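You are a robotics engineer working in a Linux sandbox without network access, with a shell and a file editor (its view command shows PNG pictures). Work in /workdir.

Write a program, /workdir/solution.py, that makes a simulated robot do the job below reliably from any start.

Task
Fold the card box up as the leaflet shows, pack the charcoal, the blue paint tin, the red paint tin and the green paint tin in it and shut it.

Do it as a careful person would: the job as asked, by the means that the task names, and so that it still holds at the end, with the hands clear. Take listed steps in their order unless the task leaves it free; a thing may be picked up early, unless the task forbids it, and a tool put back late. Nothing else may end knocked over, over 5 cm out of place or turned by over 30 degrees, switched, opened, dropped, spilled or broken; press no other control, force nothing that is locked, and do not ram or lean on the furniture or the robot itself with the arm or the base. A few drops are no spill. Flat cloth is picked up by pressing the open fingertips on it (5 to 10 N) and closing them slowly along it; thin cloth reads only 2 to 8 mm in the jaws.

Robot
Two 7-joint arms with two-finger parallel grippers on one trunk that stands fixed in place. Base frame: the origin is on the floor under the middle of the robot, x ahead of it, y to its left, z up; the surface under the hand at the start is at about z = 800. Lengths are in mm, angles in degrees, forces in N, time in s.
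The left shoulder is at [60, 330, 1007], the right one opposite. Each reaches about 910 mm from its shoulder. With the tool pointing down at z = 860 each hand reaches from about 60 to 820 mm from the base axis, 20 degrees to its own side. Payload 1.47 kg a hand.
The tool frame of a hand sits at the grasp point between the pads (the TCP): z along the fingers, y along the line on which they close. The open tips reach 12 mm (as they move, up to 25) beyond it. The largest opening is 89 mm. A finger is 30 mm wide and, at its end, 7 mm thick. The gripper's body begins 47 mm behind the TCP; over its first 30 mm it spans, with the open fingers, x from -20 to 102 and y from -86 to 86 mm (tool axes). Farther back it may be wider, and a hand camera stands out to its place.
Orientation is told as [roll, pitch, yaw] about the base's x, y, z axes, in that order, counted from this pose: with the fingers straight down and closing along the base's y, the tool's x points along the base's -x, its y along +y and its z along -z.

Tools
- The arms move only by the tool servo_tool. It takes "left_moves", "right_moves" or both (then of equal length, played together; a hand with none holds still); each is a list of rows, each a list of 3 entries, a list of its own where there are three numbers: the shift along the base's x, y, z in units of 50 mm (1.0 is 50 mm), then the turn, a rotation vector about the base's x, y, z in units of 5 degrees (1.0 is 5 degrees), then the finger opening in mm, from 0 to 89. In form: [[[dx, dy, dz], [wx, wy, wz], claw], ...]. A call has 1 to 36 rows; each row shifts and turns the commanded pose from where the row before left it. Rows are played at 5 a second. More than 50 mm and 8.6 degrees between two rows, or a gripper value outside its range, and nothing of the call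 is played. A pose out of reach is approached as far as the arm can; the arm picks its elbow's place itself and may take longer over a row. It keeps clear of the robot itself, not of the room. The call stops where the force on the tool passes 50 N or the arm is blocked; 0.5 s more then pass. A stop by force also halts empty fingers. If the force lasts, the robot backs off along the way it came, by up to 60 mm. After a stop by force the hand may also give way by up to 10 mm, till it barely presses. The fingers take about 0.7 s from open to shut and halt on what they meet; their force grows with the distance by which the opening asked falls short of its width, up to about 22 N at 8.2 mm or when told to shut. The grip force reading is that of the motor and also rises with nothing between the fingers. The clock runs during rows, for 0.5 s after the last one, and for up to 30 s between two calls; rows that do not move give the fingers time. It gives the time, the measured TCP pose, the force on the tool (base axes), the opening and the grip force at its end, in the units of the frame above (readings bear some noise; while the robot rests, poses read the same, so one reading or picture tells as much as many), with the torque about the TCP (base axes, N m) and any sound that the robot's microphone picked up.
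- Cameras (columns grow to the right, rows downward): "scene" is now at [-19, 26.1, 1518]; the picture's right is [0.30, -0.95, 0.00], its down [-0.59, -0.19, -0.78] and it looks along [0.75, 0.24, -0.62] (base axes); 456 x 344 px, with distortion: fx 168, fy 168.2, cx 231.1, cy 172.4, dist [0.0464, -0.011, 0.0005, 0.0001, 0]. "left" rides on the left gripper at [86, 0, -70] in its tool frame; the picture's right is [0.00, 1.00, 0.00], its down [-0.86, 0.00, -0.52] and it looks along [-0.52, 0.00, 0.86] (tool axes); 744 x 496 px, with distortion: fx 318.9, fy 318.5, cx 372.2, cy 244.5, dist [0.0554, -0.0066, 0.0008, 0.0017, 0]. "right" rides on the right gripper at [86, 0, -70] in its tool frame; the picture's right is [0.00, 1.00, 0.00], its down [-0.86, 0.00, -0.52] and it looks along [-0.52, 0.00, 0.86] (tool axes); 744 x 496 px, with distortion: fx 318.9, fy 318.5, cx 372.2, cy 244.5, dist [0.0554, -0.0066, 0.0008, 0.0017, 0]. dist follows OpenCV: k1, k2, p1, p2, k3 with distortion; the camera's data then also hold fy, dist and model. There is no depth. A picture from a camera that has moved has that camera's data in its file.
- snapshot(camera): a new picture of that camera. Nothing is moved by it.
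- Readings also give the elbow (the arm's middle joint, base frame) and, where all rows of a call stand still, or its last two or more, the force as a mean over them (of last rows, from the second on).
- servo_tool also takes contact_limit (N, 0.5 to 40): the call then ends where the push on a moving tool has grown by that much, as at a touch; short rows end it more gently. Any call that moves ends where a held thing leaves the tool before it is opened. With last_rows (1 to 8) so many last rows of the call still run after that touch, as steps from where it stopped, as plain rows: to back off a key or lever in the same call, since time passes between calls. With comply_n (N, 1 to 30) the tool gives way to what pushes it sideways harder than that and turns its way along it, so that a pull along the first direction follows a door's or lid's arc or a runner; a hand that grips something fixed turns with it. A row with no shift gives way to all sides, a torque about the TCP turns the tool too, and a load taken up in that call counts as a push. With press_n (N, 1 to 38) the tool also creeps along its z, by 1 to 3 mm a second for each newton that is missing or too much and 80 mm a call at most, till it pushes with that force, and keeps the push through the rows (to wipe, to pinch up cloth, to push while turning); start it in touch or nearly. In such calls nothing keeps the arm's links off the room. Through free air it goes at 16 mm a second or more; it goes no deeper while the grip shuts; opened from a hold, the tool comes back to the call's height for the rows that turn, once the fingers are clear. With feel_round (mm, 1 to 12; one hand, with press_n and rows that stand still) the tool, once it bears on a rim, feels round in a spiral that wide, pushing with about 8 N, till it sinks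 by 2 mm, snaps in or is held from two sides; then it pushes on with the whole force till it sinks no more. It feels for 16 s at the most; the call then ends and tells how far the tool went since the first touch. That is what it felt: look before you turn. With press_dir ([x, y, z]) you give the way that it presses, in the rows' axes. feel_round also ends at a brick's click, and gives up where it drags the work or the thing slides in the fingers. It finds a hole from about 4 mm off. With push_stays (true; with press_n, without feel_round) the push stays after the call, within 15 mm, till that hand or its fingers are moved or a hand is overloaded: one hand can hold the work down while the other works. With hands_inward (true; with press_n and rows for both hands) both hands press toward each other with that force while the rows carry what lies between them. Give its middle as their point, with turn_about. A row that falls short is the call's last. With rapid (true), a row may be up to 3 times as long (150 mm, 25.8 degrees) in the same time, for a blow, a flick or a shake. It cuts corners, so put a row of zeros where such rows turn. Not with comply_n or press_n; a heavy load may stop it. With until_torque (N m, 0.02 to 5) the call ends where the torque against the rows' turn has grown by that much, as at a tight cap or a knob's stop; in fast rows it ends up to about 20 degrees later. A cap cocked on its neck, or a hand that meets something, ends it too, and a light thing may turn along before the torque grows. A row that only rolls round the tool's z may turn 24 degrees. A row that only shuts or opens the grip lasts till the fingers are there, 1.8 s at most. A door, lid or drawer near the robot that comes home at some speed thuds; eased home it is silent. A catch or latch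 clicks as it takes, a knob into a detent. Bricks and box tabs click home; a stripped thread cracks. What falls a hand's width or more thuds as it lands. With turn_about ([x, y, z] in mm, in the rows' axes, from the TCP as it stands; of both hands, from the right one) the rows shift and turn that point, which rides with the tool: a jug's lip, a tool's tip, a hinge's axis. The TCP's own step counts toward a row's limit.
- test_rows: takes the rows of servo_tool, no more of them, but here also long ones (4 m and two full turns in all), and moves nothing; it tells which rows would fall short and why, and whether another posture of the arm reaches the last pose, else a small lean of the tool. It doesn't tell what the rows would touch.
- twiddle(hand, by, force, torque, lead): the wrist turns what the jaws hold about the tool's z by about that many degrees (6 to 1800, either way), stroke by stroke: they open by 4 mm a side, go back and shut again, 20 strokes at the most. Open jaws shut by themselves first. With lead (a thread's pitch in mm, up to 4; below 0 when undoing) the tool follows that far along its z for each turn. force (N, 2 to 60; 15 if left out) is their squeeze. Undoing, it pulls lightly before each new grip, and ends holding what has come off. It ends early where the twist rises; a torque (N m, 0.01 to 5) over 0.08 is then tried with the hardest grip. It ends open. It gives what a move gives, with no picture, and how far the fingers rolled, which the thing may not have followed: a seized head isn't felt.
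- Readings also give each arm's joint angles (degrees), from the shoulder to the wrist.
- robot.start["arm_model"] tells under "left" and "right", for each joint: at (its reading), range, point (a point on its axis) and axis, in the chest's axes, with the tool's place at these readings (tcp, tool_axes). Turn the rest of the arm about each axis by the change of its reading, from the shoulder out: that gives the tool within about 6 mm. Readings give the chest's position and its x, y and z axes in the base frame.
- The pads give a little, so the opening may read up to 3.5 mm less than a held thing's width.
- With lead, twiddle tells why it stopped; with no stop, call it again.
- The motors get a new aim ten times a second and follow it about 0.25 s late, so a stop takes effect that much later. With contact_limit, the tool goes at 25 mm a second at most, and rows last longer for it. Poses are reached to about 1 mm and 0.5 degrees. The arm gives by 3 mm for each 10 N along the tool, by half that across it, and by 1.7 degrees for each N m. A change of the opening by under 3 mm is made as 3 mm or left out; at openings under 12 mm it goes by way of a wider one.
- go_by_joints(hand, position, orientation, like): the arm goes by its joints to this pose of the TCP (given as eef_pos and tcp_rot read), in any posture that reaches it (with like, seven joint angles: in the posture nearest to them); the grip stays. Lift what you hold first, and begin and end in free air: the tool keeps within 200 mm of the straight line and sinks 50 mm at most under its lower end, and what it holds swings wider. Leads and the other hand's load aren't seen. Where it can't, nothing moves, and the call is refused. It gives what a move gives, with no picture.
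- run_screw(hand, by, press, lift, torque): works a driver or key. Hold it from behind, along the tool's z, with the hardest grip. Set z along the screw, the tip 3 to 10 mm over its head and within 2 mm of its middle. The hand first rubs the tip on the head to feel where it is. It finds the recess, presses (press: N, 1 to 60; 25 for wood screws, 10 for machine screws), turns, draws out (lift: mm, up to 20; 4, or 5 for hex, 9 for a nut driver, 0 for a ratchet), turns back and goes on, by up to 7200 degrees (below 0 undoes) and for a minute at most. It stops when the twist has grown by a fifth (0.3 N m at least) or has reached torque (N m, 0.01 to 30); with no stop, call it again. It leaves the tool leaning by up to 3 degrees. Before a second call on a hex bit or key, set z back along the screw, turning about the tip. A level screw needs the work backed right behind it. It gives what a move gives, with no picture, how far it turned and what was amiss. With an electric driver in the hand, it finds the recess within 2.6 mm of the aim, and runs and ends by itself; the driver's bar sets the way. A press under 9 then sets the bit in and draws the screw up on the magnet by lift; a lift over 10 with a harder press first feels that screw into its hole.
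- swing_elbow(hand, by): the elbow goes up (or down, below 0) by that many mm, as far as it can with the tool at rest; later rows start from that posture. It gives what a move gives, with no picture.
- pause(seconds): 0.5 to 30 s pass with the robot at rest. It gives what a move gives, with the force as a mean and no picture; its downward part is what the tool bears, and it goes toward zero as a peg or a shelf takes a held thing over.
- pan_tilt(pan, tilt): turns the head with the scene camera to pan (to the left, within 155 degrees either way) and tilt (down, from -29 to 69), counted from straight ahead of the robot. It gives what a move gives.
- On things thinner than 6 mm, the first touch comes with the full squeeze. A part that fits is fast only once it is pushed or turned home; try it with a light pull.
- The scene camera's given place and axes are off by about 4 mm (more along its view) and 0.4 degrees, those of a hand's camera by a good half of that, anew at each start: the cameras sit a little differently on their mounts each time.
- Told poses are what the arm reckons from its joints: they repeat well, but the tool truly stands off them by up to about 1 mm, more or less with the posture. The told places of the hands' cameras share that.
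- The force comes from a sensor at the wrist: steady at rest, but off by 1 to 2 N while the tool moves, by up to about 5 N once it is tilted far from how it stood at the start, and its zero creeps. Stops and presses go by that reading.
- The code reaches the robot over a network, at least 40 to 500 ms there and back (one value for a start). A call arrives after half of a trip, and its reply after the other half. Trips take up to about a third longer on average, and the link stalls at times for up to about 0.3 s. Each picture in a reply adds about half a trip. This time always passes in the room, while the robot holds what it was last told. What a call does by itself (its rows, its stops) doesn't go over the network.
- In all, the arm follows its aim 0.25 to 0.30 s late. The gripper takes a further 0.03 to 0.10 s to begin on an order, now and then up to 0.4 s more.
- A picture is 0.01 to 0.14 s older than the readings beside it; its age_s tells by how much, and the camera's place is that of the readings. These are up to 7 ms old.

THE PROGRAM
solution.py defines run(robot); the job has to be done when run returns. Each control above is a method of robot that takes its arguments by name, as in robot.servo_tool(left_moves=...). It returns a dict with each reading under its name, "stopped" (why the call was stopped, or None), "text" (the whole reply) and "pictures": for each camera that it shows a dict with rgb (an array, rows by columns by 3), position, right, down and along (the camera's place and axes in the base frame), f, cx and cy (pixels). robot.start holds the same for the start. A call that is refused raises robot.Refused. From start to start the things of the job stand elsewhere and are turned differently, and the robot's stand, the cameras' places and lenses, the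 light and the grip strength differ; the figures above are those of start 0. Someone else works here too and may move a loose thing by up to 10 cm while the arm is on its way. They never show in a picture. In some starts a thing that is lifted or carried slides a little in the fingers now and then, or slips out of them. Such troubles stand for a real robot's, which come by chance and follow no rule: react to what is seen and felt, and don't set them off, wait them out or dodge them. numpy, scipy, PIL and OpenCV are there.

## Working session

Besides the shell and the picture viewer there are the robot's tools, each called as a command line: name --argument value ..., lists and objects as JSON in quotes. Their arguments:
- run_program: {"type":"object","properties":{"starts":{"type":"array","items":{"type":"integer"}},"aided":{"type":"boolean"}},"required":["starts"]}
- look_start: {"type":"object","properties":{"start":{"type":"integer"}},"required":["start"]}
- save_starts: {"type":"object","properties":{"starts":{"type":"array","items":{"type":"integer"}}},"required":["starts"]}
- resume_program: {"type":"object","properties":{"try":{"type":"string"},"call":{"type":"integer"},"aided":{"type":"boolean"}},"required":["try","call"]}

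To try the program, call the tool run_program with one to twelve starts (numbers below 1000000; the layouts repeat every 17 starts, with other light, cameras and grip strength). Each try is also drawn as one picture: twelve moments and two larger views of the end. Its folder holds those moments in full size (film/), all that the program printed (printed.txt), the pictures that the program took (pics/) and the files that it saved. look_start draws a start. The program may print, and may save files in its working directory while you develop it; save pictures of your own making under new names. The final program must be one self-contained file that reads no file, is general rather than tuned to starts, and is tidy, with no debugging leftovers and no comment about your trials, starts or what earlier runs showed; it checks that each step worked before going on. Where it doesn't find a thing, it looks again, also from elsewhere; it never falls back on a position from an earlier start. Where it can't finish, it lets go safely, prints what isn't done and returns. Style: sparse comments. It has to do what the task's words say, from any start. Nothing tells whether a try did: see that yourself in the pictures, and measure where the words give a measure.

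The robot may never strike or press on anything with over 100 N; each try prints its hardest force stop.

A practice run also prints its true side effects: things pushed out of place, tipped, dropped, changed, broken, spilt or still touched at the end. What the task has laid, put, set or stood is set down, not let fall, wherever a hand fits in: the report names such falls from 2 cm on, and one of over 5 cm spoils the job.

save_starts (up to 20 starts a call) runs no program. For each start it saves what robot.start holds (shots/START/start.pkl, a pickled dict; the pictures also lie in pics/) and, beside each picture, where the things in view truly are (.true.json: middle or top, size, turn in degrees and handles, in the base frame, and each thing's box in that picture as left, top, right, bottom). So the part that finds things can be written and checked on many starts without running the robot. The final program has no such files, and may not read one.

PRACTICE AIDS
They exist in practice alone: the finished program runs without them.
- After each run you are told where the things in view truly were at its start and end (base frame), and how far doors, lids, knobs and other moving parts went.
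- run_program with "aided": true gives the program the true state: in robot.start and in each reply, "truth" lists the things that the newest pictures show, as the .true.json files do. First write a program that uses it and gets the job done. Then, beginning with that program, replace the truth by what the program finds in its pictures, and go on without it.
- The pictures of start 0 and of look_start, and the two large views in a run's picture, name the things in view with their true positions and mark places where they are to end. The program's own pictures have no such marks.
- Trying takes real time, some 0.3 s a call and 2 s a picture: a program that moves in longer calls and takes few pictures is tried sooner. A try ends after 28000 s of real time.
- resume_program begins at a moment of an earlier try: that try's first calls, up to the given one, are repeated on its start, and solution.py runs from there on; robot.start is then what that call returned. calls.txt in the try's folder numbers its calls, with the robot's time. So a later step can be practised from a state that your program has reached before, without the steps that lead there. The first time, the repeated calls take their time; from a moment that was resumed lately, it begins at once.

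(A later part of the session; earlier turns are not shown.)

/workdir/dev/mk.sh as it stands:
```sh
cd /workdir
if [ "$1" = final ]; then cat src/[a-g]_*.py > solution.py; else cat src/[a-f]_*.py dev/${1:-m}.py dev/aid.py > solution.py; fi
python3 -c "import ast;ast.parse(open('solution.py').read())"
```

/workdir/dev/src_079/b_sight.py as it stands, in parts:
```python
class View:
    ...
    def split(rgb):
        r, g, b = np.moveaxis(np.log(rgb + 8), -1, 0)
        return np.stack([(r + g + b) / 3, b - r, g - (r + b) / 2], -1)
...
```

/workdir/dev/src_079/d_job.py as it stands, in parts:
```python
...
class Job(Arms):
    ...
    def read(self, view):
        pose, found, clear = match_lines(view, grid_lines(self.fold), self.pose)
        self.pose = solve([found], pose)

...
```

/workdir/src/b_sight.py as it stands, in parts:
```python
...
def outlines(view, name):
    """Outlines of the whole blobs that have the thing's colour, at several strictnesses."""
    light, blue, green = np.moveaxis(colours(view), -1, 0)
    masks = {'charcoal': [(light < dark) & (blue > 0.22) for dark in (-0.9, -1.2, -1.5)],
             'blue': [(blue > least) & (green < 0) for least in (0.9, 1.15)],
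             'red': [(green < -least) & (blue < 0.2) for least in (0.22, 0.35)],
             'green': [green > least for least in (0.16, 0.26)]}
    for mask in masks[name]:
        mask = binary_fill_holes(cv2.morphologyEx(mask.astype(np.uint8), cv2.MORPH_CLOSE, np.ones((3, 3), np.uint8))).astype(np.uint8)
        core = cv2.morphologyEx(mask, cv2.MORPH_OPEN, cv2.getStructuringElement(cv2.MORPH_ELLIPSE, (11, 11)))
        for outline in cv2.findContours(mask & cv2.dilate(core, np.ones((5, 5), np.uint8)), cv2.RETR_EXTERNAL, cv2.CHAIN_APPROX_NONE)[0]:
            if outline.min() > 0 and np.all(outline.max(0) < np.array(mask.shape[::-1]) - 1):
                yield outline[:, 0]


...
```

```bash
cd /workdir; cat src/e_fold.py
```

```text
    def crack(self, hand, hinge, out, length, R, push, top=62):
        """Presses the fingertips against a flat panel's free edge and carries it up. Gives how far out the edge lay."""
        out_base = rot(Z, self.pose[2]) @ out
        beside = lambda z: self.at(hand, hinge + out * (length + 14) + Z * z, R)
        self.fly(hand, beside(110), 130)
        self.path(hand, [beside(70)], step=25)
        self.lower(hand, [beside(30), beside(6)])
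        rest = self.force(hand)
        self.shift(hand, -Z * 12, contact_limit=2, step=1.5)
        p = self.aim[hand][0] - Z * 1.2
        self.path(hand, [(p, None, None), (p - out_base * 9, None, None)], step=3)
        for _ in range(7):
            felt = self.force(hand) - rest
            missing = push - felt @ out_base + 0.3 * max(felt[2], 0)
            if missing < 1.5:
                break
            self.shift(hand, -out_base * np.clip(missing / 1.5, 1, 5) + Z * min(0, felt[2] - 1) * 0.1, step=2)
        error = (self.fingertips(hand) - hinge) @ out - 7 - length
        preload = (self.measured(hand)[0] - self.aim[hand][0]) @ out_base
        if missing < 5 and abs(error) < 14:
            way = []
            for t in np.arange(4, top + 1, 4):
                r = length - np.interp(t, [0, 15, top], [preload, max(preload, 7), 5])
                way.append(self.at(hand, hinge + out * (error + r * cos(t) + 1.5 * sin(t) + 7) + Z * (1.5 + r * sin(t) - 1.5 * cos(t)), R))
            self.path(hand, way)
            self.wait(3)
        else:
            error = 0
        self.shift(hand, out_base * 45 + Z * 3, step=12)
        return error

    def overfold(self, hand, hinge, out, length, R, top):
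        """Sweeps a half-raised panel far past upright and dwells, as the crease springs back."""
        r, k = length - 9, length / 51
        point = lambda d, z: self.at(hand, hinge + out * (d + 7) + Z * z, R)
        arc = lambda t, r=r: point(r * cos(t) + 1.5 * sin(t), 1.5 + r * sin(t) - 1.5 * cos(t))
        if self.measured(hand)[0][2] > TABLE + 80:
            self.fly(hand, point(length + 15, 110), 130)
        self.path(hand, [point(length + 15, 30), point(length + 11, 5), point(length + 1, 5)], step=15)
        rest = self.force(hand)
        sweep = [point(45.5 * k, 11 * k), point(33.5 * k, 22 * k), point(18.5 * k, 32 * k)]
        self.path(hand, sweep + [arc(t, np.interp(t, [90, 130], [r - 3, r])) for t in np.arange(90, min(top, 139), 6)], step=6)
        for t in np.r_[144:top:6, top]:
            self.path(hand, [arc(t)])
            if (self.force(hand) - rest)[2] > 22:
                break
        self.wait(7)
        self.path(hand, [arc(a) for a in np.arange(t - 15, 89, -15)] + [point(length - 5, r), point(length - 5, 110)], step=20)

    def fold_panel(self, name, hinge, out, length, top):
        hand, R, hinge = 'left', tool(Y if out[0] else X), np.array(hinge, float)
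        if self.fold[name] < 40:
            hinge += out * np.clip(self.crack(hand, hinge - Y * 29 * abs(out[0]), out, length, R, 14), -4, 4)
        self.overfold(hand, hinge, out, length, R, top)
        self.fold[name] = 0.65 * (top - 12)
        self.look(hand, max(20, hinge[1] - 30), name)

    def fold_side(self, name):
        e = int(name[-1] + '1')
        self.bring(self.edge + 167 if e < 0 else np.clip(440, self.edge + 105, self.edge + 140))
        self.hold('right', 0, -40, 20)
        self.fold_panel(name, (e * 91.5, 15, 0), X * e, 51, 162)
        return self.fold[name] > 68

    def fold_ear(self, name, top=146):
        """One finger backs the side wall while the other swings the ear in."""
        ex, ey = EARS[name]
        hand = 'right' if name == 'ear--' else 'left'
        if hand == 'right':
            self.hold('left', 0, 55, -30)
        elif ey < 0:
            self.hold('right', -50, -112, 20, Y)
        else:
            self.hold('right', 0, -40, 20)
        R = tool(Y * ey)
        off = -ex * np.sign(R[0, 1]) / 2

        def swing(t, z=14, out=0):
            inner = np.interp(t, [90, 130], [95, 91.5]) - 38 * sin(t) + np.interp(t, [70, 100], [8, 0]) + out
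            g = np.interp(t, [0, 90, 130], [150, 113, 93]) + out - inner
            y = 93 + 38 * cos(t) + np.interp(t, [0, 90], [-8, 1.5])
            return self.at(hand, [ex * inner, ey * y, z], R, g, off * g)
        beside = lambda z: self.at(hand, [ex * 146, ey * 103, z], R)
        self.fly(hand, beside(110), 130)
        self.path(hand, [beside(70)], step=25)
        self.lower(hand, [beside(40), beside(14)])
        self.path(hand, [swing(0, 14, 12)] + [swing(t) for t in np.r_[0:top:10, top]], step=9)
        self.wait(8)
        self.path(hand, [swing(t) for t in np.arange(140, 59, -10)] + [swing(60, 110)], step=20)
        self.fold[name] = 88
        self.look(hand, 20 if hand == 'left' else -30, name)
        return self.fold[name] > 76

    def take_end(self, hand, hinge_y, length):
        """Pinches the half-raised end panel of the blank upright, as a handle."""
        e, R = np.sign(hinge_y), tool(X)
        pad = lambda d, z, g: self.at(hand, [0, hinge_y + e * d, z], R, g, -e * g / 2, True)
        k = length / 51
        self.fly(hand, pad(length + 10, 110, 75), 110)
        self.path(hand, [pad(length + 10, 70, 75), pad(length + 6, 40, 75), pad(length + 2, 7, 72)], step=15)
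        self.path(hand, [pad(45 * k, 7, 66), pad(33 * k, 17 * k, 58), pad(21 * k, 24 * k, 48), pad(9, 24 * k, 30),
                         pad(2.5, 22 * k, 10), pad(0, 22 * k, 0)] + [(None, None, 0)] * 3, step=5)
        return self.width(hand) > 1.2

    def flatten_front(self):
        """Strokes the front panels flat again from inside the box, for a fresh start."""
        hand = 'right'
        spot = lambda y, z: self.at(hand, [0, y, z], tool(X), 0, 0, True)
        self.fly(hand, spot(-40, 110), 140)
        self.lower(hand, [spot(-40, 30)])
        self.path(hand, [spot(y, z) for y, z in ((-75, 30), (-95, 22), (-108, 4), (-122, 4), (-130, 25), (-155, 22), (-172, 3))], step=6)
        self.wait(8)
        self.shift(hand, Z * 100)
        self.fold['front'] = min(self.fold['front'], 11)
        self.look(hand, -30)

    def raise_front(self):
        """Raises the front wall by its end, then creases the narrow wall top with the pads as a splint on the fold beside it."""
        hand, R = 'right', tool(X)
        pad = lambda y, z, g: self.at(hand, [0, y, z], R, g, g / 2, True)
        self.hold('left', 0, 55, -30)
        if self.fold['inner']:
            self.flatten_front()
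        self.fold['inner'] = 20
        if not self.fold['front']:
            error = self.crack(hand, -Y * 138.8, -Y, 51, R, 11, 68)
            self.pose[:2] -= heading(self.pose[2] + 90)[:2] * np.clip(error, -6, 6)
        raised = self.take_end(hand, -138.8, 51)
        if raised:
            foot, self.fold['front'] = 22 - self.fold['front'], 30
            self.path(hand, [pad(-81.5 - 56.5 * cos(a), foot + 54 * sin(a), 0) for a in np.arange(0, 86, 5)])
            self.wait(4)
            self.path(hand, [pad(-88, foot + 55, 30)] * 2 + [pad(*way) for way in ((-124, 72, 58), (-124, 33, 58), (-108, 39, 54), (-91, 45, 46))], step=9)
            self.path(hand, [pad(-91, 52.5, g) for g in (44, 44, 30, 20, 10, 0, 0, 0)])
            raised = 1.2 < self.width(hand) < 8
        if raised:
            arc = [pad(-81.5 - 51 * cos(a), 3 + 50 * sin(a), 0) for a in np.arange(0, 81, 5)]
            self.path(hand, arc[::-1])
            rest = self.force(hand)
            for y in (-129, -126, -123, -120, -117):
                self.path(hand, [pad(y, 2, 0)] * 2)
                if np.linalg.norm(self.force(hand) - rest) > 21:
                    break
            self.wait(6)
            self.path(hand, arc)
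            self.wait(2)
            self.path(hand, [pad(-115, 60, 40), pad(-135, 72, 70), pad(-140, 125, 70)], step=15)
            self.fold.update(front=33, top=33, inner=14)
        else:
            self.grip(hand, 60)
            self.shift(hand, Z * 110)
        self.look(hand, -30)
        return raised

    def roll_front(self):
        """Stands the front wall up and rolls the inner wall over the ears; the leaning palm presses its tabs into the slots."""
        hand = 'right'
        tilted = lambda y, z, tilt: self.at(hand, [0, y, z], tool(X, tilt, Y), 44, 22, True)

        def jaws(inner, outer, z, lean=0):
            return self.at(hand, [lean * 0.55, (inner + outer) / 2, z + 15 * sin(lean)], tool(X, lean, X), inner - outer, 0, True)
        self.hold('left', 0, 55, -30)
        self.fly(hand, tilted(-205, 110, 40), 140)
        self.path(hand, [tilted(-205, 48, 40), tilted(-145, 38, 40)], step=15)
        self.path(hand, [tilted(-83.5 - 44 * cos(a), 1.5 + 44 * sin(a), 40) for a in range(40, 91, 10)], step=8)
        self.path(hand, [tilted(-83.5, 45, 0), jaws(-46, -84, 32)], step=5)
        squeeze = ((-49, 22), (-51, 12), (-54, 6), (-58, 6), (-62, 8), (-66, 9), (-70, 11), (-73, 13), (-77, 14), (-77, 14))
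        self.path(hand, [jaws(y, -83.5, z) for y, z in squeeze for _ in (0, 1)], step=5)
        self.path(hand, [jaws(-71, -84, 14)] * 2 + [jaws(-71, -84, 12, 45)], step=5, turn=5)
        for z in (7, 4, 1, -2):
            self.path(hand, [jaws(-71, -84, z, 45)], step=2)
            if self.force(hand)[2] > 16:
                break
        self.path(hand, [jaws(-78.5, -78.5, z, 45)] * 3)
        self.path(hand, [jaws(-70, -87, z, 45)] * 6)
        self.path(hand, [jaws(-58, -98, 14, 45)] * 2 + [jaws(-58, -98, 90, 45)], step=20)
        self.path(hand, [jaws(-77, -77, 95), jaws(-77, -77, 60)], step=20)
        for z in (53, 48, 44, 41):
            self.path(hand, [jaws(-77, -77, z)], step=2)
            if self.force(hand)[2] > 20:
                break
        latched = self.sounds.count('click') >= 2
        if latched:
            self.fold.update({'front': 90, 'top': 85, 'inner': 94, 'side+': 90, 'side-': 90, 'ear+-': 90, 'ear--': 90})
        else:
            self.fold.update(front=50, top=45, inner=60)
        self.look(hand, -30)
        return latched

    def draw_tray(self, x):
        """Draws the box by its front wall as near to the right arm as the board lets it."""
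        hand, room = 'right', [[dx, -102, 0] for dx in (-80, -40, 0, 40, 80)]
        pinch = lambda z, g: self.at(hand, [0, -78, z], tool(X), g, 0, True)
        self.park('left')
        self.let_go(hand)
        self.look(hand)
        self.fly(hand, pinch(110, 34), 130)
        self.path(hand, [pinch(70, 34)], step=25)
        self.lower(hand, [pinch(33, 34)])
        self.holding[hand] = 'wall'
        self.path(hand, [pinch(33, 0)] * 4)
        if 6 < self.width(hand) < 14:
            start, way = self.pose.copy(), []
            for k in np.linspace(0, 1, 9)[1:]:
                dx, y, yaw = start + np.r_[x - start[0], 50 - start[1], -wrap(start[2])] * k
                self.pose = np.array([dx, max(y, self.clear_of_board(dx, yaw, room)), yaw])
                way.append(pinch(33, 0))
            self.path(hand, way, step=12)
            self.station = self.pose
        self.let_go(hand)
        self.look(hand)
        return abs(self.pose[0] - x) < 10 and abs(wrap(self.pose[2])) < 4

    def raise_back(self):
        """Stands the back wall and the lid up by the flap, then lays them back, so that the wings can be folded on the bench."""
        hand, R = 'left', tool(X)
        pad = lambda y, z, g: self.at(hand, [0, y, z], R, g, -g / 2, True)
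        if self.fold['flap'] < 25:
            self.hold('right', 0, 168, 200, X, 40)
            self.crack(hand, Y * 285.5, Y, 41, R, 14, 68)
            self.fold['flap'] = 35
        self.hold('right', 0, 45, 170)
        raised = self.take_end(hand, 285.5, 41)
        if raised:
            arc = [pad(81.5 + 203 * cos(a), 17.7 + 203 * sin(a), 0) for a in np.arange(0, 93, 4)]
            self.path(hand, arc)
            raised = self.width(hand) > 1.2
            self.path(hand, arc[::-1] if raised else [pad(305, 240, 0)])
            self.wait(5)
            self.path(hand, [pad(305, 18, 40), pad(330, 20, 70)] if raised else [pad(330, 240, 70)], step=15)
        self.fold.update(flap=50 * raised, back=3 * raised)
        self.shift(hand, Z * 100)
        self.look(hand, 170)
        return raised

    def fold_wing(self, name):
        e = int(name[-1] + '1')
        self.hold('right', 0, 168, 200, X, 40)
        self.fold_panel(name, (e * 87, 232, 0), X * e, 41, 164)
        return self.fold[name] > 85

    def fold_flap(self):
        """The flap is left short of upright: its spring against the front wall is what keeps the lid shut."""
        self.hold('right', 0, 168, 200, X, 40)
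        self.fold_panel('flap', (0, 285.5, 0), Y, 41, 123)
        return self.fold['flap'] > 60

    def raise_lid(self):
        """Stands the lid up by a wing while the right hand holds a side wall, and lets it lean back."""
        hand, R, Q = 'left', tool(-Y, 40, -Y), tool(Y, 45, Y)

        def grasp(a, g, back=0):
            turn = rot(X, a)
            return self.at(hand, np.array([0, 81.5, 1.5]) + turn @ (np.array([-86.5, 142, 16]) - R[:, 2] * back), turn @ R, g)
        self.fly('right', self.at('right', [91.5, -40, 110], Q, 30), 150)
        self.lower('right', [self.at('right', [91.5, -10, z], Q, 30) for z in (70, 33)])
        self.holding['right'] = 'wall'
        self.grip('right', 0)
        a = max(0, self.fold['back'] - 5)
        self.fly(hand, grasp(a, 34, 130), 150)
        self.path(hand, [grasp(a, 34), grasp(a, 0)] + [(None, None, 0)] * 3, step=20)
        if self.width(hand) > 1.2:
            self.path(hand, [grasp(t, 0) for t in np.arange(a + 4, 81, 4)])
            self.wait(7)
            self.path(hand, [grasp(t, 0) for t in np.arange(76, 39, -6)])
            a = 40
        self.path(hand, [grasp(a, 34)] * 2 + [grasp(a, 34, 110)], step=15)
        self.park(hand)
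        self.let_go('right')
        self.look('right', 50, 'back')
        return self.fold['back'] > 25
```

```bash
cd /workdir; cat src/f_pack.py src/g_run.py; cat dev/m.py dev/aid.py dev/g2.py dev/g4.py
```

```text
    def support(self, spot):
        """Height of what a thing would lie on there."""
        if np.all(np.abs(self.local(np.r_[spot, 0])[:2]) < [90, 80]):
            return TABLE + 3
        return TABLE + 9 * (cv2.pointPolygonTest(self.board.astype(np.float32), tuple(map(float, spot)), False) > 0)

    def see_goods(self, view, name, hint=None):
        """Notes the goods that the picture shows, and gives the one named."""
        seen = {n: see_thing(view, n, self.support, self.edge, hint if n == name else None) for n in SEATS}
        self.goods.update({n: thing for n, thing in seen.items() if thing and thing.sure})
        return seen[name]

    def find(self, name):
        """Looks for a thing where it was last, then over the board, the box and round about."""
        last, board, hint = self.goods.pop(name, None), np.r_[self.board.mean(0), TABLE], None
        spots = [last.centre] * 2 if last else []
        spots += [board, place(self.pose, [0, -90, 0]), place(self.pose, [0, 0, 0]), board, board - Y * 130, board - X * 110, board + X * 80]
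        for k, spot in enumerate(spots * 2):
            for turn in ((0, -50, 50)[k % 3], (-55, 10, -10)[k % 3]):
                try:
                    view = self.view('right', spot, bearing(spot - SHOULDER['right']) + turn, 260 if hint or (last and k == 0) else 400, 89)
                except Blocked:
                    break
                hint = self.see_goods(view, name, hint)
                if not hint or hint.sure:
                    break
                spot = hint.centre
            if hint and hint.sure:
                return hint
            hint = None
        raise Failed('it is not to be seen')

    def is_packed(self, name):
        """Lying in the box, out of the way of the wings and the flap."""
        thing = self.goods.get(name)
        return name in self.laid and thing and np.all(np.abs(self.local(thing.points) - [0, 9, 16]) < [84, 73, 22])

    def clutter(self, name):
        """Points of the walls and of the other goods."""
        corners = [(-90, 78), (-90, -74), (90, -74), (90, -84), (-90, -84), (90, -74), (90, 78), (-90, 78)]
        points = [place(self.pose, np.linspace((*a, 0), (*b, 0), 30)) for a, b in zip(corners, corners[1:])]
        points[-1] = points[-1][np.abs(self.local(points[-1])[:, 0]) > 32]
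        for other, thing in self.goods.items():
            rim = cv2.convexHull(thing.points[:, :2].astype(np.float32))[:, 0]
            points += [np.linspace((*a, TABLE), (*b, TABLE), 12) for a, b in zip(rim, np.roll(rim, 1, 0)) if other != name]
        return np.concatenate(points)

    def plan_grasp(self, name):
        """The camera's side, the tool's lean, which is kept for setting down, and the room beside the thing."""
        thing = self.goods[name]
        away, around = bearing(thing.centre - SHOULDER['right']), self.clutter(name) - thing.centre
        sides = bearing(thing.axes[:, 0]) + np.array([0, 180]) if name == 'charcoal' else away + np.arange(-90, 90, 10)
        room = lambda a: np.abs(around @ heading(a + 90))[np.abs(around @ heading(a)) < 19].min(initial=99) - breadth(name) / 2
        side = min(sides, key=lambda a: abs(wrap(a - away)) + 20 * max(0, 28 - room(a)))
        camera, seat, pads = heading(side), place(self.pose, [*SEATS[name], 8]), Z * tip(breadth(name))
        for lean in range(0, 26, 2):
            R, Q = tool(camera, lean, camera), rot(Z, self.pose[2]) @ tool(X, lean, X)
            if max(stretch('right', thing.centre + Z * 30 - R @ pads, R), stretch('right', seat - Q @ pads, Q)) < 634:
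                return camera, lean, room(side)
        return camera, 0, room(side)

    def nudge(self, name):
        """Draws a thing by its top away from what crowds it, which also lays it flat if it leans or stands on edge."""
        hand, thing = 'right', self.goods[name]
        clutter = self.clutter(name)
        gap = lambda spot: np.linalg.norm((thing.points[:, None] + spot - thing.centre - clutter)[..., :2], axis=2).min()
        ways = ROUND if abs(thing.axes[2, 2]) > 0.5 else [unit(thing.axes[:, 2] * [e, e, 0]) for e in (1, -1)]
        way = max(ways, key=lambda w: sum(gap(thing.centre + w * d) for d in (8, 16, 24)))
        R = tool(heading(bearing(thing.centre - SHOULDER[hand])))
        over = lambda z: (*within_reach(hand, np.r_[thing.centre[:2], z], R, Z * tip(0)), 0)
        self.fly(hand, over(TABLE + 110), 130)
        self.path(hand, [over(thing.points[:, 2].max() + 8)], step=15)
        if self.path(hand, [over(thing.centre[2])], step=2, contact_limit=1.5):
            self.path(hand, [(self.aim[hand][0] + way * 28, None, None)], step=4, press_n=3, press_dir=[0, 0, -1])
        self.shift(hand, Z * 90)

    def pick(self, name):
        """Takes a thing up once a look from right above shows that it still lies there. Gives the tool's lean, or None."""
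        hand, width, thing = 'right', breadth(name), self.goods[name]

        def over(z, g):
            R = tool(camera, lean, camera)
            return (*within_reach(hand, thing.centre + Z * (z - 10 + 15 * sin(lean)), R, Z * tip(width)), g)
        for _ in range(4):
            camera, lean, room = self.plan_grasp(name)
            self.fly(hand, over(90, 89), 130)
            before, thing = thing, self.see_goods(self.snap(hand), name, None if thing.flat else thing)
            thing = thing if thing and thing.sure else self.find(name)
            if np.linalg.norm(thing.centre - before.centre) < 8:
                break
        camera, lean, room = self.plan_grasp(name)
        if room < 14 or abs(thing.axes[2, 2]) < 0.95:
            return self.nudge(name)
        opening = width + 2 * np.clip(room - 15, 3, 11)
        self.fly(hand, over(70, opening))
        self.lower(hand, [over(25, opening), over(3.5, opening)])
        self.grip(hand, width - 5)
        if self.width(hand) < width - 4:
            self.grip(hand, opening)
            self.shift(hand, Z * 90)
            raise Blocked('the fingers closed on nothing')
        self.carrying = True
        self.shift(hand, Z * 32, step=12)
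        return lean

    def put(self, name, lean):
        """Carries low; if the seat is not free, the thing goes back to where it came from."""
        hand, width, (x, y), (source, axes) = 'right', breadth(name), SEATS[name], self.aim['right']
        over = lambda y, z: self.at(hand, [x, y, z + 15 * sin(lean)], tool(X, lean, X), width)[:2] + (width - 5,)
        if self.fingertips(hand)[1] < -125:
            self.fly(hand, over(-140, 48))
            self.path(hand, [over(-128, 76), over(y, 76)], step=18)
        else:
            self.fly(hand, over(y, 80), 90)
        if self.width(hand) < width - 4:
            self.lose_load()
        if self.path(hand, [over(y, 24)], step=10, contact_limit=12):
            self.path(hand, [over(y, 80)], step=18)
            self.fly(hand, (source + Z * 40, axes, None))
            return self.set_down(80)
        self.set_down(24)
        self.laid.add(name)

    def set_down(self, depth):
        self.shift('right', -Z * depth, contact_limit=3, step=2 if depth < 30 else 5)
        self.carrying = False
        self.grip('right', self.width('right') + 8, 2)
        self.shift('right', Z * 100, step=25)

    def pack(self, name):
        self.park('left')
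        if name not in self.goods:
            self.find(name)
        if not self.is_packed(name):
            self.laid.discard(name)
            lean = self.pick(name)
            if lean is not None:
                self.put(name, lean)
            self.goods.pop(name)
            self.see_goods(self.look('right'), name)
            if name not in self.goods:
                self.find(name)
        return self.is_packed(name)

    def shut(self):
        """The left hand swings the lid over from behind; the right one steadies the box and tucks the flap in."""
        R, Q = tool(-Y, 55, -Y), tool(Y, 50, Y)

        def behind(back, lid, r=120):
            u = lambda a: np.array([0, cos(a), sin(a)])
            clear = 1.5 + 15 * abs(sin(back + lid + 55))
            return self.at('left', np.array([0, 81.5, 1.5]) + 51 * u(back) + r * u(back + lid) - clear * u(back + lid + 90), R)
        front = lambda y, z, g=0: self.at('right', [0, y, z], Q, g)
        self.park('left')
        self.fly('right', front(-140, 90, 60), 150)
        self.path('right', [front(-110, 32, 60), front(-92, 27, 60)], step=12)
        self.fly('left', self.at('left', [0, 380, 170], R), 230)
        self.path('left', [self.at('left', [0, y, z], R) for y, z in ((350, 50), (320, 24), (262, 24))], step=20)
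        self.path('left', [behind(a, 0, np.interp(a, [20, 60], [140, 125])) for a in np.arange(20, 86, 5)], step=18)
        near = 18 if self.fold['lid'] > 45 else 48
        self.fold['lid'] = 60
        self.path('left', [behind(90, 0, near + 2), behind(90, 20, near)], step=12)
        self.wait(4)
        if self.path('left', [behind(90, b, np.interp(b, [20, 64], [near, 62])) for b in np.arange(24, 69, 4)], contact_limit=14):
            raise Blocked('a wing does not go in')
        self.path('right', [front(-125, 32, 60), front(-125, 76), front(-95, 76), front(-85, 70), front(-77.5, 68)], step=8)
        self.path('left', [behind(90, b, 62) for b in range(70, 83, 2)])
        self.path('right', [front(-90, 68)], step=1.5)
        self.path('right', [front(-120, 75), front(-120, 32, 60), front(-92, 27, 60)], step=15)
        rest = self.force('left')
        if self.path('left', [behind(90, 82, 100), behind(90, 84, 135), behind(90, 90, 135)], step=10, contact_limit=22):
            raise Blocked('the flap does not go in')
        for b in (92, 94, 96, 98):
            self.path('left', [behind(90, b, 135)], step=6)
            if np.linalg.norm(self.force('left') - rest) > 9:
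                break
        self.wait(15)
        self.shift('left', Z * 20, step=4)
        self.shift('left', Z * 90)
        self.path('right', [front(-140, 60, 60), front(-170, 140, 60)])
        self.park('right')
        self.wait(5)
        self.fold.update(back=88, lid=92, flap=87)
        view = self.view('left', place(self.pose, [8, 0, 20]), 0, 320)
        pose, _, clear = read_box(view, self.pose, self.fold)
        if clear > 0.45 and lid_is_down(view, pose):
            self.pose = pose
            return True
        self.fold['lid'] = 60
        self.look('left', -60)

    def step(self, what, action, *arguments):
        upset = False
        for _ in range(8 if action == self.pack else 4):
            try:
                if upset:
                    self.recover()
                upset = False
                self.keep_station()
                if action(*arguments):
                    return
            except (Blocked, self.robot.Refused) as trouble:
                print(f'{what}: {trouble}')
                upset = True
        raise Failed('it did not work')

    def recover(self):
        self.back_off()
        if self.board is not None:
            self.park('right')
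            self.look('left')
            self.park('left')

    def keep_station(self):
        """Draws the box back if it has been moved far."""
        if self.station is not None and max(np.linalg.norm((self.pose - self.station)[:2]) / 40, abs(wrap(self.pose[2])) / 10) > 1:
            if self.fold['front'] > 70:
                self.draw_tray(self.station[0])
            elif self.fold['front'] < 8:
                self.bring(self.station[0])

    def back_off(self):
        self.aim = {hand: self.measured(hand) for hand in SHOULDER}
        if self.carrying:
            self.set_down(110)
        self.carrying = False
        for hand in SHOULDER:
            self.holding[hand] = 'loose' if self.aim[hand][0][2] < TABLE + 200 else None
            self.let_go(hand)

    def lay_out(self):
        self.bring(self.edge + 167)
        self.park('left')
        self.calibrate('right', (70, 0, -80), -60)
        self.park('right')
        return True

    def steps(self):
        yield 'find the box and the goods', self.survey
        yield 'draw the card into place', self.lay_out
        for name in ('side-', 'side+'):
            yield 'fold up the sides', self.fold_side, name
        for name in ('ear-+', 'ear++', 'ear+-', 'ear--'):
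            yield 'fold in the ears', self.fold_ear, name
        yield 'raise the front wall', self.raise_front
        yield 'roll the inner wall into its slots', self.roll_front
        yield 'raise the back wall', lambda: self.draw_tray(self.edge + 155)
        yield 'raise the back wall', self.raise_back
        for name in ('wing-', 'wing+'):
            yield 'fold the wings', self.fold_wing, name
        yield 'fold the flap', self.fold_flap
        yield 'stand the lid up', lambda: self.draw_tray(np.clip(470, self.edge + 110, self.edge + 155))
        yield 'stand the lid up', self.raise_lid
        for name in SEATS:
            yield f'pack the {name}' + ' paint tin' * (name != 'charcoal'), self.pack, name
        yield 'shut the lid', self.shut


def run(robot):
    job = Job(robot)
    steps = list(job.steps())
    try:
        while steps:
            job.step(*steps[0])
            steps.pop(0)
        print('The box is folded, packed and shut.')
    except Exception as trouble:
        print(f'{steps[0][0]}: {trouble}')
        print('Not done:', ', '.join(dict.fromkeys(step[0] for step in steps)))
        try:
            job.back_off()
        except (Failed, robot.Refused) as trouble:
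            print('The hands may not be clear:', trouble)
TRACE='survey calibrate slide crack fold_side fold_ear raise_front roll_front draw_tray raise_back fold_wing fold_flap raise_lid nudge pack shut'.split()
def main(s):
    for st in s.steps(): s.step(*st)
    print(s.mount)
import pickle, sys, traceback
np.set_printoptions(precision=1, suppress=True, linewidth=200)
NAMES={'left side':'side-','right side':'side+','left front ear':'ear--','right front ear':'ear+-','left back ear':'ear-+','right back ear':'ear++','front wall':'front','wall top':'top','inner wall':'inner','back wall':'back','lid':'lid','left lid wing':'wing-','right lid wing':'wing+','lid flap':'flap'}
class Dev(Job):
    SHOW=('lid','back','flap','wing-','wing+','front','top','inner')
    def __init__(s,robot):
        s.th={}; s.now={}; s.true={}; s.log=[]; s.n=0; s.last={}
        super().__init__(robot); s.note(robot.start); s.n=0
    def note(s,r):
        super().note(r); s.n+=1
        if 'truth' in r:
            s.now={t['name']:t for t in r['truth']}; s.th.update(s.now)
            for n,t in s.now.items():
                if n[9:] in NAMES: s.true[NAMES[n[9:]]]=t['now']
        if r.get('stopped') and 'as was asked' not in r['stopped']: print('   STOPPED:',str(r['stopped'])[:100])
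        for l in r['text'].split('\n'):
            if 'reach' in l or 'heard' in l or 'clear of' in l: print('   !!',s.n,l[:160])
        return r
    def tp(s):
        t=s.th.get('card box'); return None if t is None else np.array([*t['centre'][:2],t['yaw']],float)
    def say(s,tag):
        ch={k:round(v) for k,v in s.true.items() if abs(v-s.last.get(k,0))>1.5}; s.last.update({k:s.true[k] for k in ch})
        e='' if s.pose is None or s.tp() is None else np.r_[(s.pose-s.tp())[:2],wrap(s.pose[2]-s.tp()[2])]
        print(f"{s.n:3d} {s.state['time_s']:4.0f}s",tag,s.tp(),'err',e,' '.join(f'{k}={v}' for k,v in ch.items()))
    def snap(s,c):
        v=super().snap(c)
        s.log.append(dict(n=s.n,cam=c,edge=s.edge,board=s.board,pic={k:x for k,x in v.data.items() if k!='rgb'},mount=v.mount.copy(),true=dict(s.true),now=s.now,th=dict(s.th),pose=None if s.pose is None else s.pose.copy(),fold=dict(s.fold),state={k:x for k,x in s.state.items() if k not in('pictures','truth','arm_model')}))
        return v
    def look(s,hand,y=20,asked=None):
        n=s.n; v=super().look(hand,y,asked); k=sum(e['n']>n for e in s.log)
        if k>1: print('   look took',k,'FALSE')
        if asked: print('      asked',asked,s.fold[asked],'true',s.true.get(asked))
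        return v
    def see_goods(s,view,name,hint=None):
        t=super().see_goods(view,name,hint); tr=s.now.get(name if name=='charcoal' else name+' paint tin')
        print('      see',name,t and (s.local(t.centre),t.flat,t.sure,round(float(t.miss),1)),t and tr and t.centre-tr['centre'],tr and tr['tilt'])
        return t
    def put(s,name,lean):
        print('      held',s.width('right'),s.state['right_gripper_force'],lean); return super().put(name,lean)
    def st(s,t):
        s.snap('scene'); print('  ',t,' '.join(f"{NAMES[n[9:]]}={x['now']:.0f}" for n,x in s.now.items() if NAMES.get(n[9:]) in s.SHOW),s.tp(),s.force('left'),s.force('right'),s.fingertips('right'),round(s.width('right'),1))
    def resume(s,edge,board=None):
        s.edge=edge; s.pose=s.tp(); s.fold.update(s.true); t=s.th.get('goods board') or board and dict(centre=board,yaw=board[2])
        if t: s.board=place([*t['centre'][:2],t['yaw']],[[75,140,0],[-75,140,0],[-75,-140,0],[75,-140,0]])[:,:2]
def traced(name):
    f=getattr(Job,name)
    def g(s,*a,**k):
        r=f(s,*a,**k); s.say(name+' '+' '.join(str(x) for x in a[:2] if isinstance(x,(str,int)))+(f' -> {r:.1f}' if isinstance(r,float) else ' FALSE' if r is not None and not r else '')); return r
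    setattr(Dev,name,g)
for n in TRACE: traced(n)
def run(robot):
    out=sys.stdout; sys.stdout=open('trace.txt','w')
    s=Dev(robot)
    try: main(s)
    except Exception: traceback.print_exc(file=sys.stdout); s.say('end')
    sys.stdout.close(); sys.stdout=out; print(*[l[:110] for l in open('trace.txt') if any(k in l for k in ('FALSE','STOPPED','Failed','Error','reach',' shut '))][-8:],sep='')
    pickle.dump(s.log,open('log.pkl','wb'))
import sys,time; sys.path.insert(0,'dev')
from data import *
from multiprocessing import Pool
cv2.setNumThreads(1)
EDGE=[320,420,320,470,320,320,270,270,370,420,470,420,320,420,370,370,420]
def one(run):
    out=[]; L=load(run); b=[e['th']['goods board'] for e in L if 'goods board' in e['th']]
    if not b: return out
    b=b[-1]; board=place([*b['centre'][:2],b['yaw']],[[75,140,0],[-75,140,0],[-75,-140,0],[75,-140,0]])[:,:2]
    for e in L:
        if e['cam']!='right' or not(e['i']==5 or e['tf']['back']>20) or e['tf']['lid']>30: continue
        v=getview(e)
        if 0:
            f=find_board(v); print(run,'board',None if f is None else np.linalg.norm(f[:,None]-board,axis=2).min(1))
        def support(xy):
            if cv2.pointPolygonTest(board.astype(np.float32),tuple(map(float,xy)),False)>0: return 809
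            return 803 if np.all(np.abs(xy-e['tp'][:2])<[92,82]) else 800
        for name in SEATS:
            n=name if name=='charcoal' else name+' paint tin'
            t=time.time(); th=see_thing(v,name,support,EDGE[int(run.split('start')[1])%17]); t=time.time()-t
            tr=e['now'].get(n) or e['th'].get(n)
            if tr is None: continue
            p=v.project(np.array(tr['centre'],float)); inview=np.linalg.norm((v.eye-tr['centre'])[:2])<200 and 90<p[0]<654 and 60<p[1]<270 and n in e['now']
            out.append((run,e['i'],name,inview,th and th.centre-tr['centre'],th and (round(float(th.miss),2),int(not th.sure),round(wrap(2*(bearing(th.axes[:,0])-tr['yaw']))/2,1) if name=='charcoal' else 0),t,p))
    return out
with Pool(2) as P: R=sum(P.map(one,sys.argv[1:] or ['059_start3','059_start6','059_start8','059_start10','079_start1','079_start7','079_start10']),[])
for run,i,name,inview,err,q,t,p in R:
    if (err is None and inview) or (err is not None and (np.abs(err).max()>2.5 or q[1] or abs(q[2])>3)): print(run,i,name,inview,err,q and np.array(q),p.round())
for name in SEATS:
    E=np.array([[*r[4],*r[5]] for r in R if r[2]==name and r[3] and r[4] is not None]); print(name,len(E),np.median(E,0),np.percentile(np.abs(E),90,0))
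print(np.mean([r[6] for r in R]))
import sys; sys.path.insert(0,'dev')
from data import *
L=load('083_start31'); ims=[]
for i in (39,41,43):
    e=L[i]; v=getview(e); p=v.project(np.array(e['th']['blue paint tin']['centre'],float)).astype(int)
    c=colours(v)[p[1]-35:p[1]+35,p[0]-35:p[0]+35]; rgb=v.rgb[p[1]-35:p[1]+35,p[0]-35:p[0]+35,::-1]
    g=lambda a:np.dstack([np.clip(a,0,1)*255]*3)
    ims.append(np.hstack([rgb,g(c[...,1]/1.6),g(c[...,1]>0.9),g(c[...,2]<0),g(c[...,2]*2+.5)]))
    print(np.percentile(c[...,1],[50,90,95,99]),np.percentile(c[...,2][c[...,1]>0.9],[5,50,95])*100,np.percentile(c[...,2][(c[...,1]>0.4)&(c[...,1]<.7)],[5,50,95])*100)
cv2.imwrite('dev/s.png',cv2.resize(np.vstack(ims).astype(np.uint8),None,fx=2.5,fy=2.5,interpolation=cv2.INTER_NEAREST))
```

```bash
cd /workdir
cp -r src dev/src_090
time python3 dev/g2.py 083_start31 083_start20 083_start33 083_start21 083_start28 | tail -30
python3 - <<'E'
import re
s=open('src/b_sight.py').read()
s=s.replace("""'blue': [(blue > least) & (green < 0) for least in (0.9, 1.15)],""","""'blue': [(blue > least) & (green < most) for least, most in ((0.7, -0.05), (0.9, 0), (1.15, 0))],""")
open('src/b_sight.py','w').write(s)
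E
sh dev/mk.sh m
time python3 dev/g2.py 083_start31 083_start20 083_start33 083_start21 083_start28 | tail -30
```

```text
083_start31 46 blue True [-6.2  3.9 -2.6] [1.4 1.  0. ] [112. 175.]
083_start31 46 green True None None [479.  66.]
083_start31 48 blue True [-5.4  3.5 -1.6] [1.5 1.  0. ] [106. 177.]
083_start31 48 green True None None [467.  66.]
083_start31 50 red False [-1.   0.9 -3.4] [1.7 1.  0. ] [104. 347.]
083_start20 5 charcoal True [-3.8  1.1  0. ] [ 0.7  0.  -0. ] [413. 191.]
083_start20 5 red False [-3.2  2.7  0.5] [0.3 0.  0. ] [458.  56.]
083_start20 5 green True [-4.3  1.7  0.5] [0.4 0.  0. ] [385. 124.]
083_start20 40 charcoal False [-0.5  3.1  0. ] [ 0.7  0.  -0.4] [626. 185.]
083_start20 42 charcoal True None None [370. 226.]
083_start33 39 green True None None [500. 182.]
083_start33 41 charcoal False [  63.2 -450.2   28.2] [ 1.8  1.  45.6] [-103.  264.]
083_start21 37 charcoal True [-2.  14.6 49. ] [ 0.5  1.  -2.2] [370. 220.]
083_start21 37 green True None None [514. 170.]
083_start21 39 green False [ -2.1  -5.9 -14.5] [1.5 1.  0. ] [713. 144.]
083_start21 40 green False [ 0.4 -0.5 -5.7] [1.1 1.  0. ] [341. 354.]
083_start21 41 green False [ -1.7  -3.9 -12.9] [1.4 1.  0. ] [714. 139.]
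083_start21 43 green False [ -2.4  -5.3 -14.9] [1.5 1.  0. ] [716. 143.]
083_start28 5 charcoal True [-3.7  2.8  0. ] [ 0.5  0.  -0.4] [452. 224.]
083_start28 5 blue True [-3.7  3.8  0.5] [0.3 0.  0. ] [292. 194.]
083_start28 5 red True [-3.3  3.   0.5] [0.3 0.  0. ] [359. 159.]
083_start28 5 green True [-4.3  2.5  0.5] [0.5 0.  0. ] [385. 228.]
083_start28 36 blue False [-0.7  2.5  0.5] [0.5 0.  0. ] [665.  82.]
083_start28 37 charcoal True [-0.4  3.   0. ] [ 0.6  0.  -0.7] [445. 206.]
083_start28 40 green False [ -4.1  -0.9 -11.6] [1.3 1.  0. ] [503. 324.]
charcoal 34 [-0.6  0.1  0.   0.6  0.  -0.2] [1.2 1.1 0.  0.8 0.  0.7]
blue 32 [-0.5  0.3  0.5  0.3  0.   0. ] [1.9 1.5 0.5 0.8 0.  0. ]
red 32 [-0.4 -0.2  0.5  0.4  0.   0. ] [0.9 1.8 0.5 0.6 0.  0. ]
green 35 [-0.7  0.2  0.5  0.3  0.   0. ] [1.4 1.5 0.5 0.7 0.  0. ]
0.05230429116636515
083_start31 46 blue True [-6.2  3.9 -2.6] [1.4 1.  0. ] [112. 175.]
083_start31 46 green True None None [479.  66.]
083_start31 48 blue True [-4.   2.4  0.5] [1.4 1.  0. ] [106. 177.]
083_start31 48 green True None None [467.  66.]
083_start31 50 red False [-1.   0.9 -3.4] [1.7 1.  0. ] [104. 347.]
083_start20 5 charcoal True [-3.8  1.1  0. ] [ 0.7  0.  -0. ] [413. 191.]
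083_start20 5 red False [-3.2  2.7  0.5] [0.3 0.  0. ] [458.  56.]
083_start20 5 green True [-4.3  1.7  0.5] [0.4 0.  0. ] [385. 124.]
083_start20 40 charcoal False [-0.5  3.1  0. ] [ 0.7  0.  -0.4] [626. 185.]
083_start20 42 charcoal True None None [370. 226.]
083_start33 39 green True None None [500. 182.]
083_start33 41 charcoal False [  63.2 -450.2   28.2] [ 1.8  1.  45.6] [-103.  264.]
083_start21 37 charcoal True [-2.  14.6 49. ] [ 0.5  1.  -2.2] [370. 220.]
083_start21 37 green True None None [514. 170.]
083_start21 39 green False [ -2.1  -5.9 -14.5] [1.5 1.  0. ] [713. 144.]
083_start21 40 green False [ 0.4 -0.5 -5.7] [1.1 1.  0. ] [341. 354.]
083_start21 41 green False [ -1.7  -3.9 -12.9] [1.4 1.  0. ] [714. 139.]
083_start21 43 green False [ -2.4  -5.3 -14.9] [1.5 1.  0. ] [716. 143.]
083_start28 5 charcoal True [-3.7  2.8  0. ] [ 0.5  0.  -0.4] [452. 224.]
083_start28 5 blue True [-3.7  3.8  0.5] [0.3 0.  0. ] [292. 194.]
083_start28 5 red True [-3.3  3.   0.5] [0.3 0.  0. ] [359. 159.]
083_start28 5 green True [-4.3  2.5  0.5] [0.5 0.  0. ] [385. 228.]
083_start28 36 blue False [-0.7  2.5  0.5] [0.5 0.  0. ] [665.  82.]
083_start28 37 charcoal True [-0.4  3.   0. ] [ 0.6  0.  -0.7] [445. 206.]
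083_start28 40 green False [ -4.1  -0.9 -11.6] [1.3 1.  0. ] [503. 324.]
charcoal 34 [-0.6  0.1  0.   0.6  0.  -0.2] [1.2 1.1 0.  0.8 0.  0.7]
blue 35 [-0.6  0.5  0.5  0.3  0.   0. ] [1.7 1.5 0.5 0.8 0.  0. ]
red 32 [-0.4 -0.2  0.5  0.4  0.   0. ] [0.9 1.8 0.5 0.6 0.  0. ]
green 35 [-0.7  0.2  0.5  0.3  0.   0. ] [1.4 1.5 0.5 0.7 0.  0. ]
0.05576407629996538
real	0m8.506s
user	0m15.252s
sys	0m0.405s

real	0m8.678s
user	0m16.169s
sys	0m0.212s
```

```bash
cd /workdir; sh dev/mk.sh final; python3 -m pyflakes solution.py 2>&1 | head; python3 - <<'E'
import ast,re
s=open('solution.py').read()
t=ast.parse(s)
names=[n.name for n in ast.walk(t) if isinstance(n,(ast.FunctionDef,ast.ClassDef))]+[x.id for n in t.body if isinstance(n,ast.Assign) for tg in n.targets for x in ast.walk(tg) if isinstance(x,ast.Name)]
print([n for n in names if len(re.findall(r'\b'+n+r'\b',s))<2])
L=s.split('\n')
for i,l in enumerate(L):
    if re.match(r'(class|def) ',l) and (L[i-1].strip() or L[i-2].strip() or not L[i-3].strip()): print(i,l)
    if re.match(r'    def ',l) and L[i-1].strip() and not L[i-1].startswith(('class','def')): print(i,l)
print(len(L),max(map(len,L)))
E
```

```text
python3.13: No module named pyflakes
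[]
130 class View:
278     def misses(p):
1307 155
```

```bash
cd /workdir; printf '\n\n' >> src/b_model.py
python3 - <<'E'
s=open('src/f_pack.py').read()
s=s.replace("""                if action(*arguments):
                    return
            except""","""                if action(*arguments):
                    return
                print(f'{what}: not right yet')
            except""")
open('src/f_pack.py','w').write(s)
E
sh dev/mk.sh final; sed -n 124,134p solution.py
```

```text
                add(ear, CUT, 51, (4, 30), 0)
                add(ear, CUT, (50, 44), (32, 54), 0)
        if not covered:
            add('lid', CREASE if flat('wing' + s) else STEP, e * (87 if flat('wing' + s) else 85.5), (12.5, 139.5))
            if fold['wing' + s] > 50:
                add('wing' + s, CUT, (56, 125), 41, 0)
    return out


class View:
    """A picture with its camera; mount corrects the camera's told place and axes."""
```

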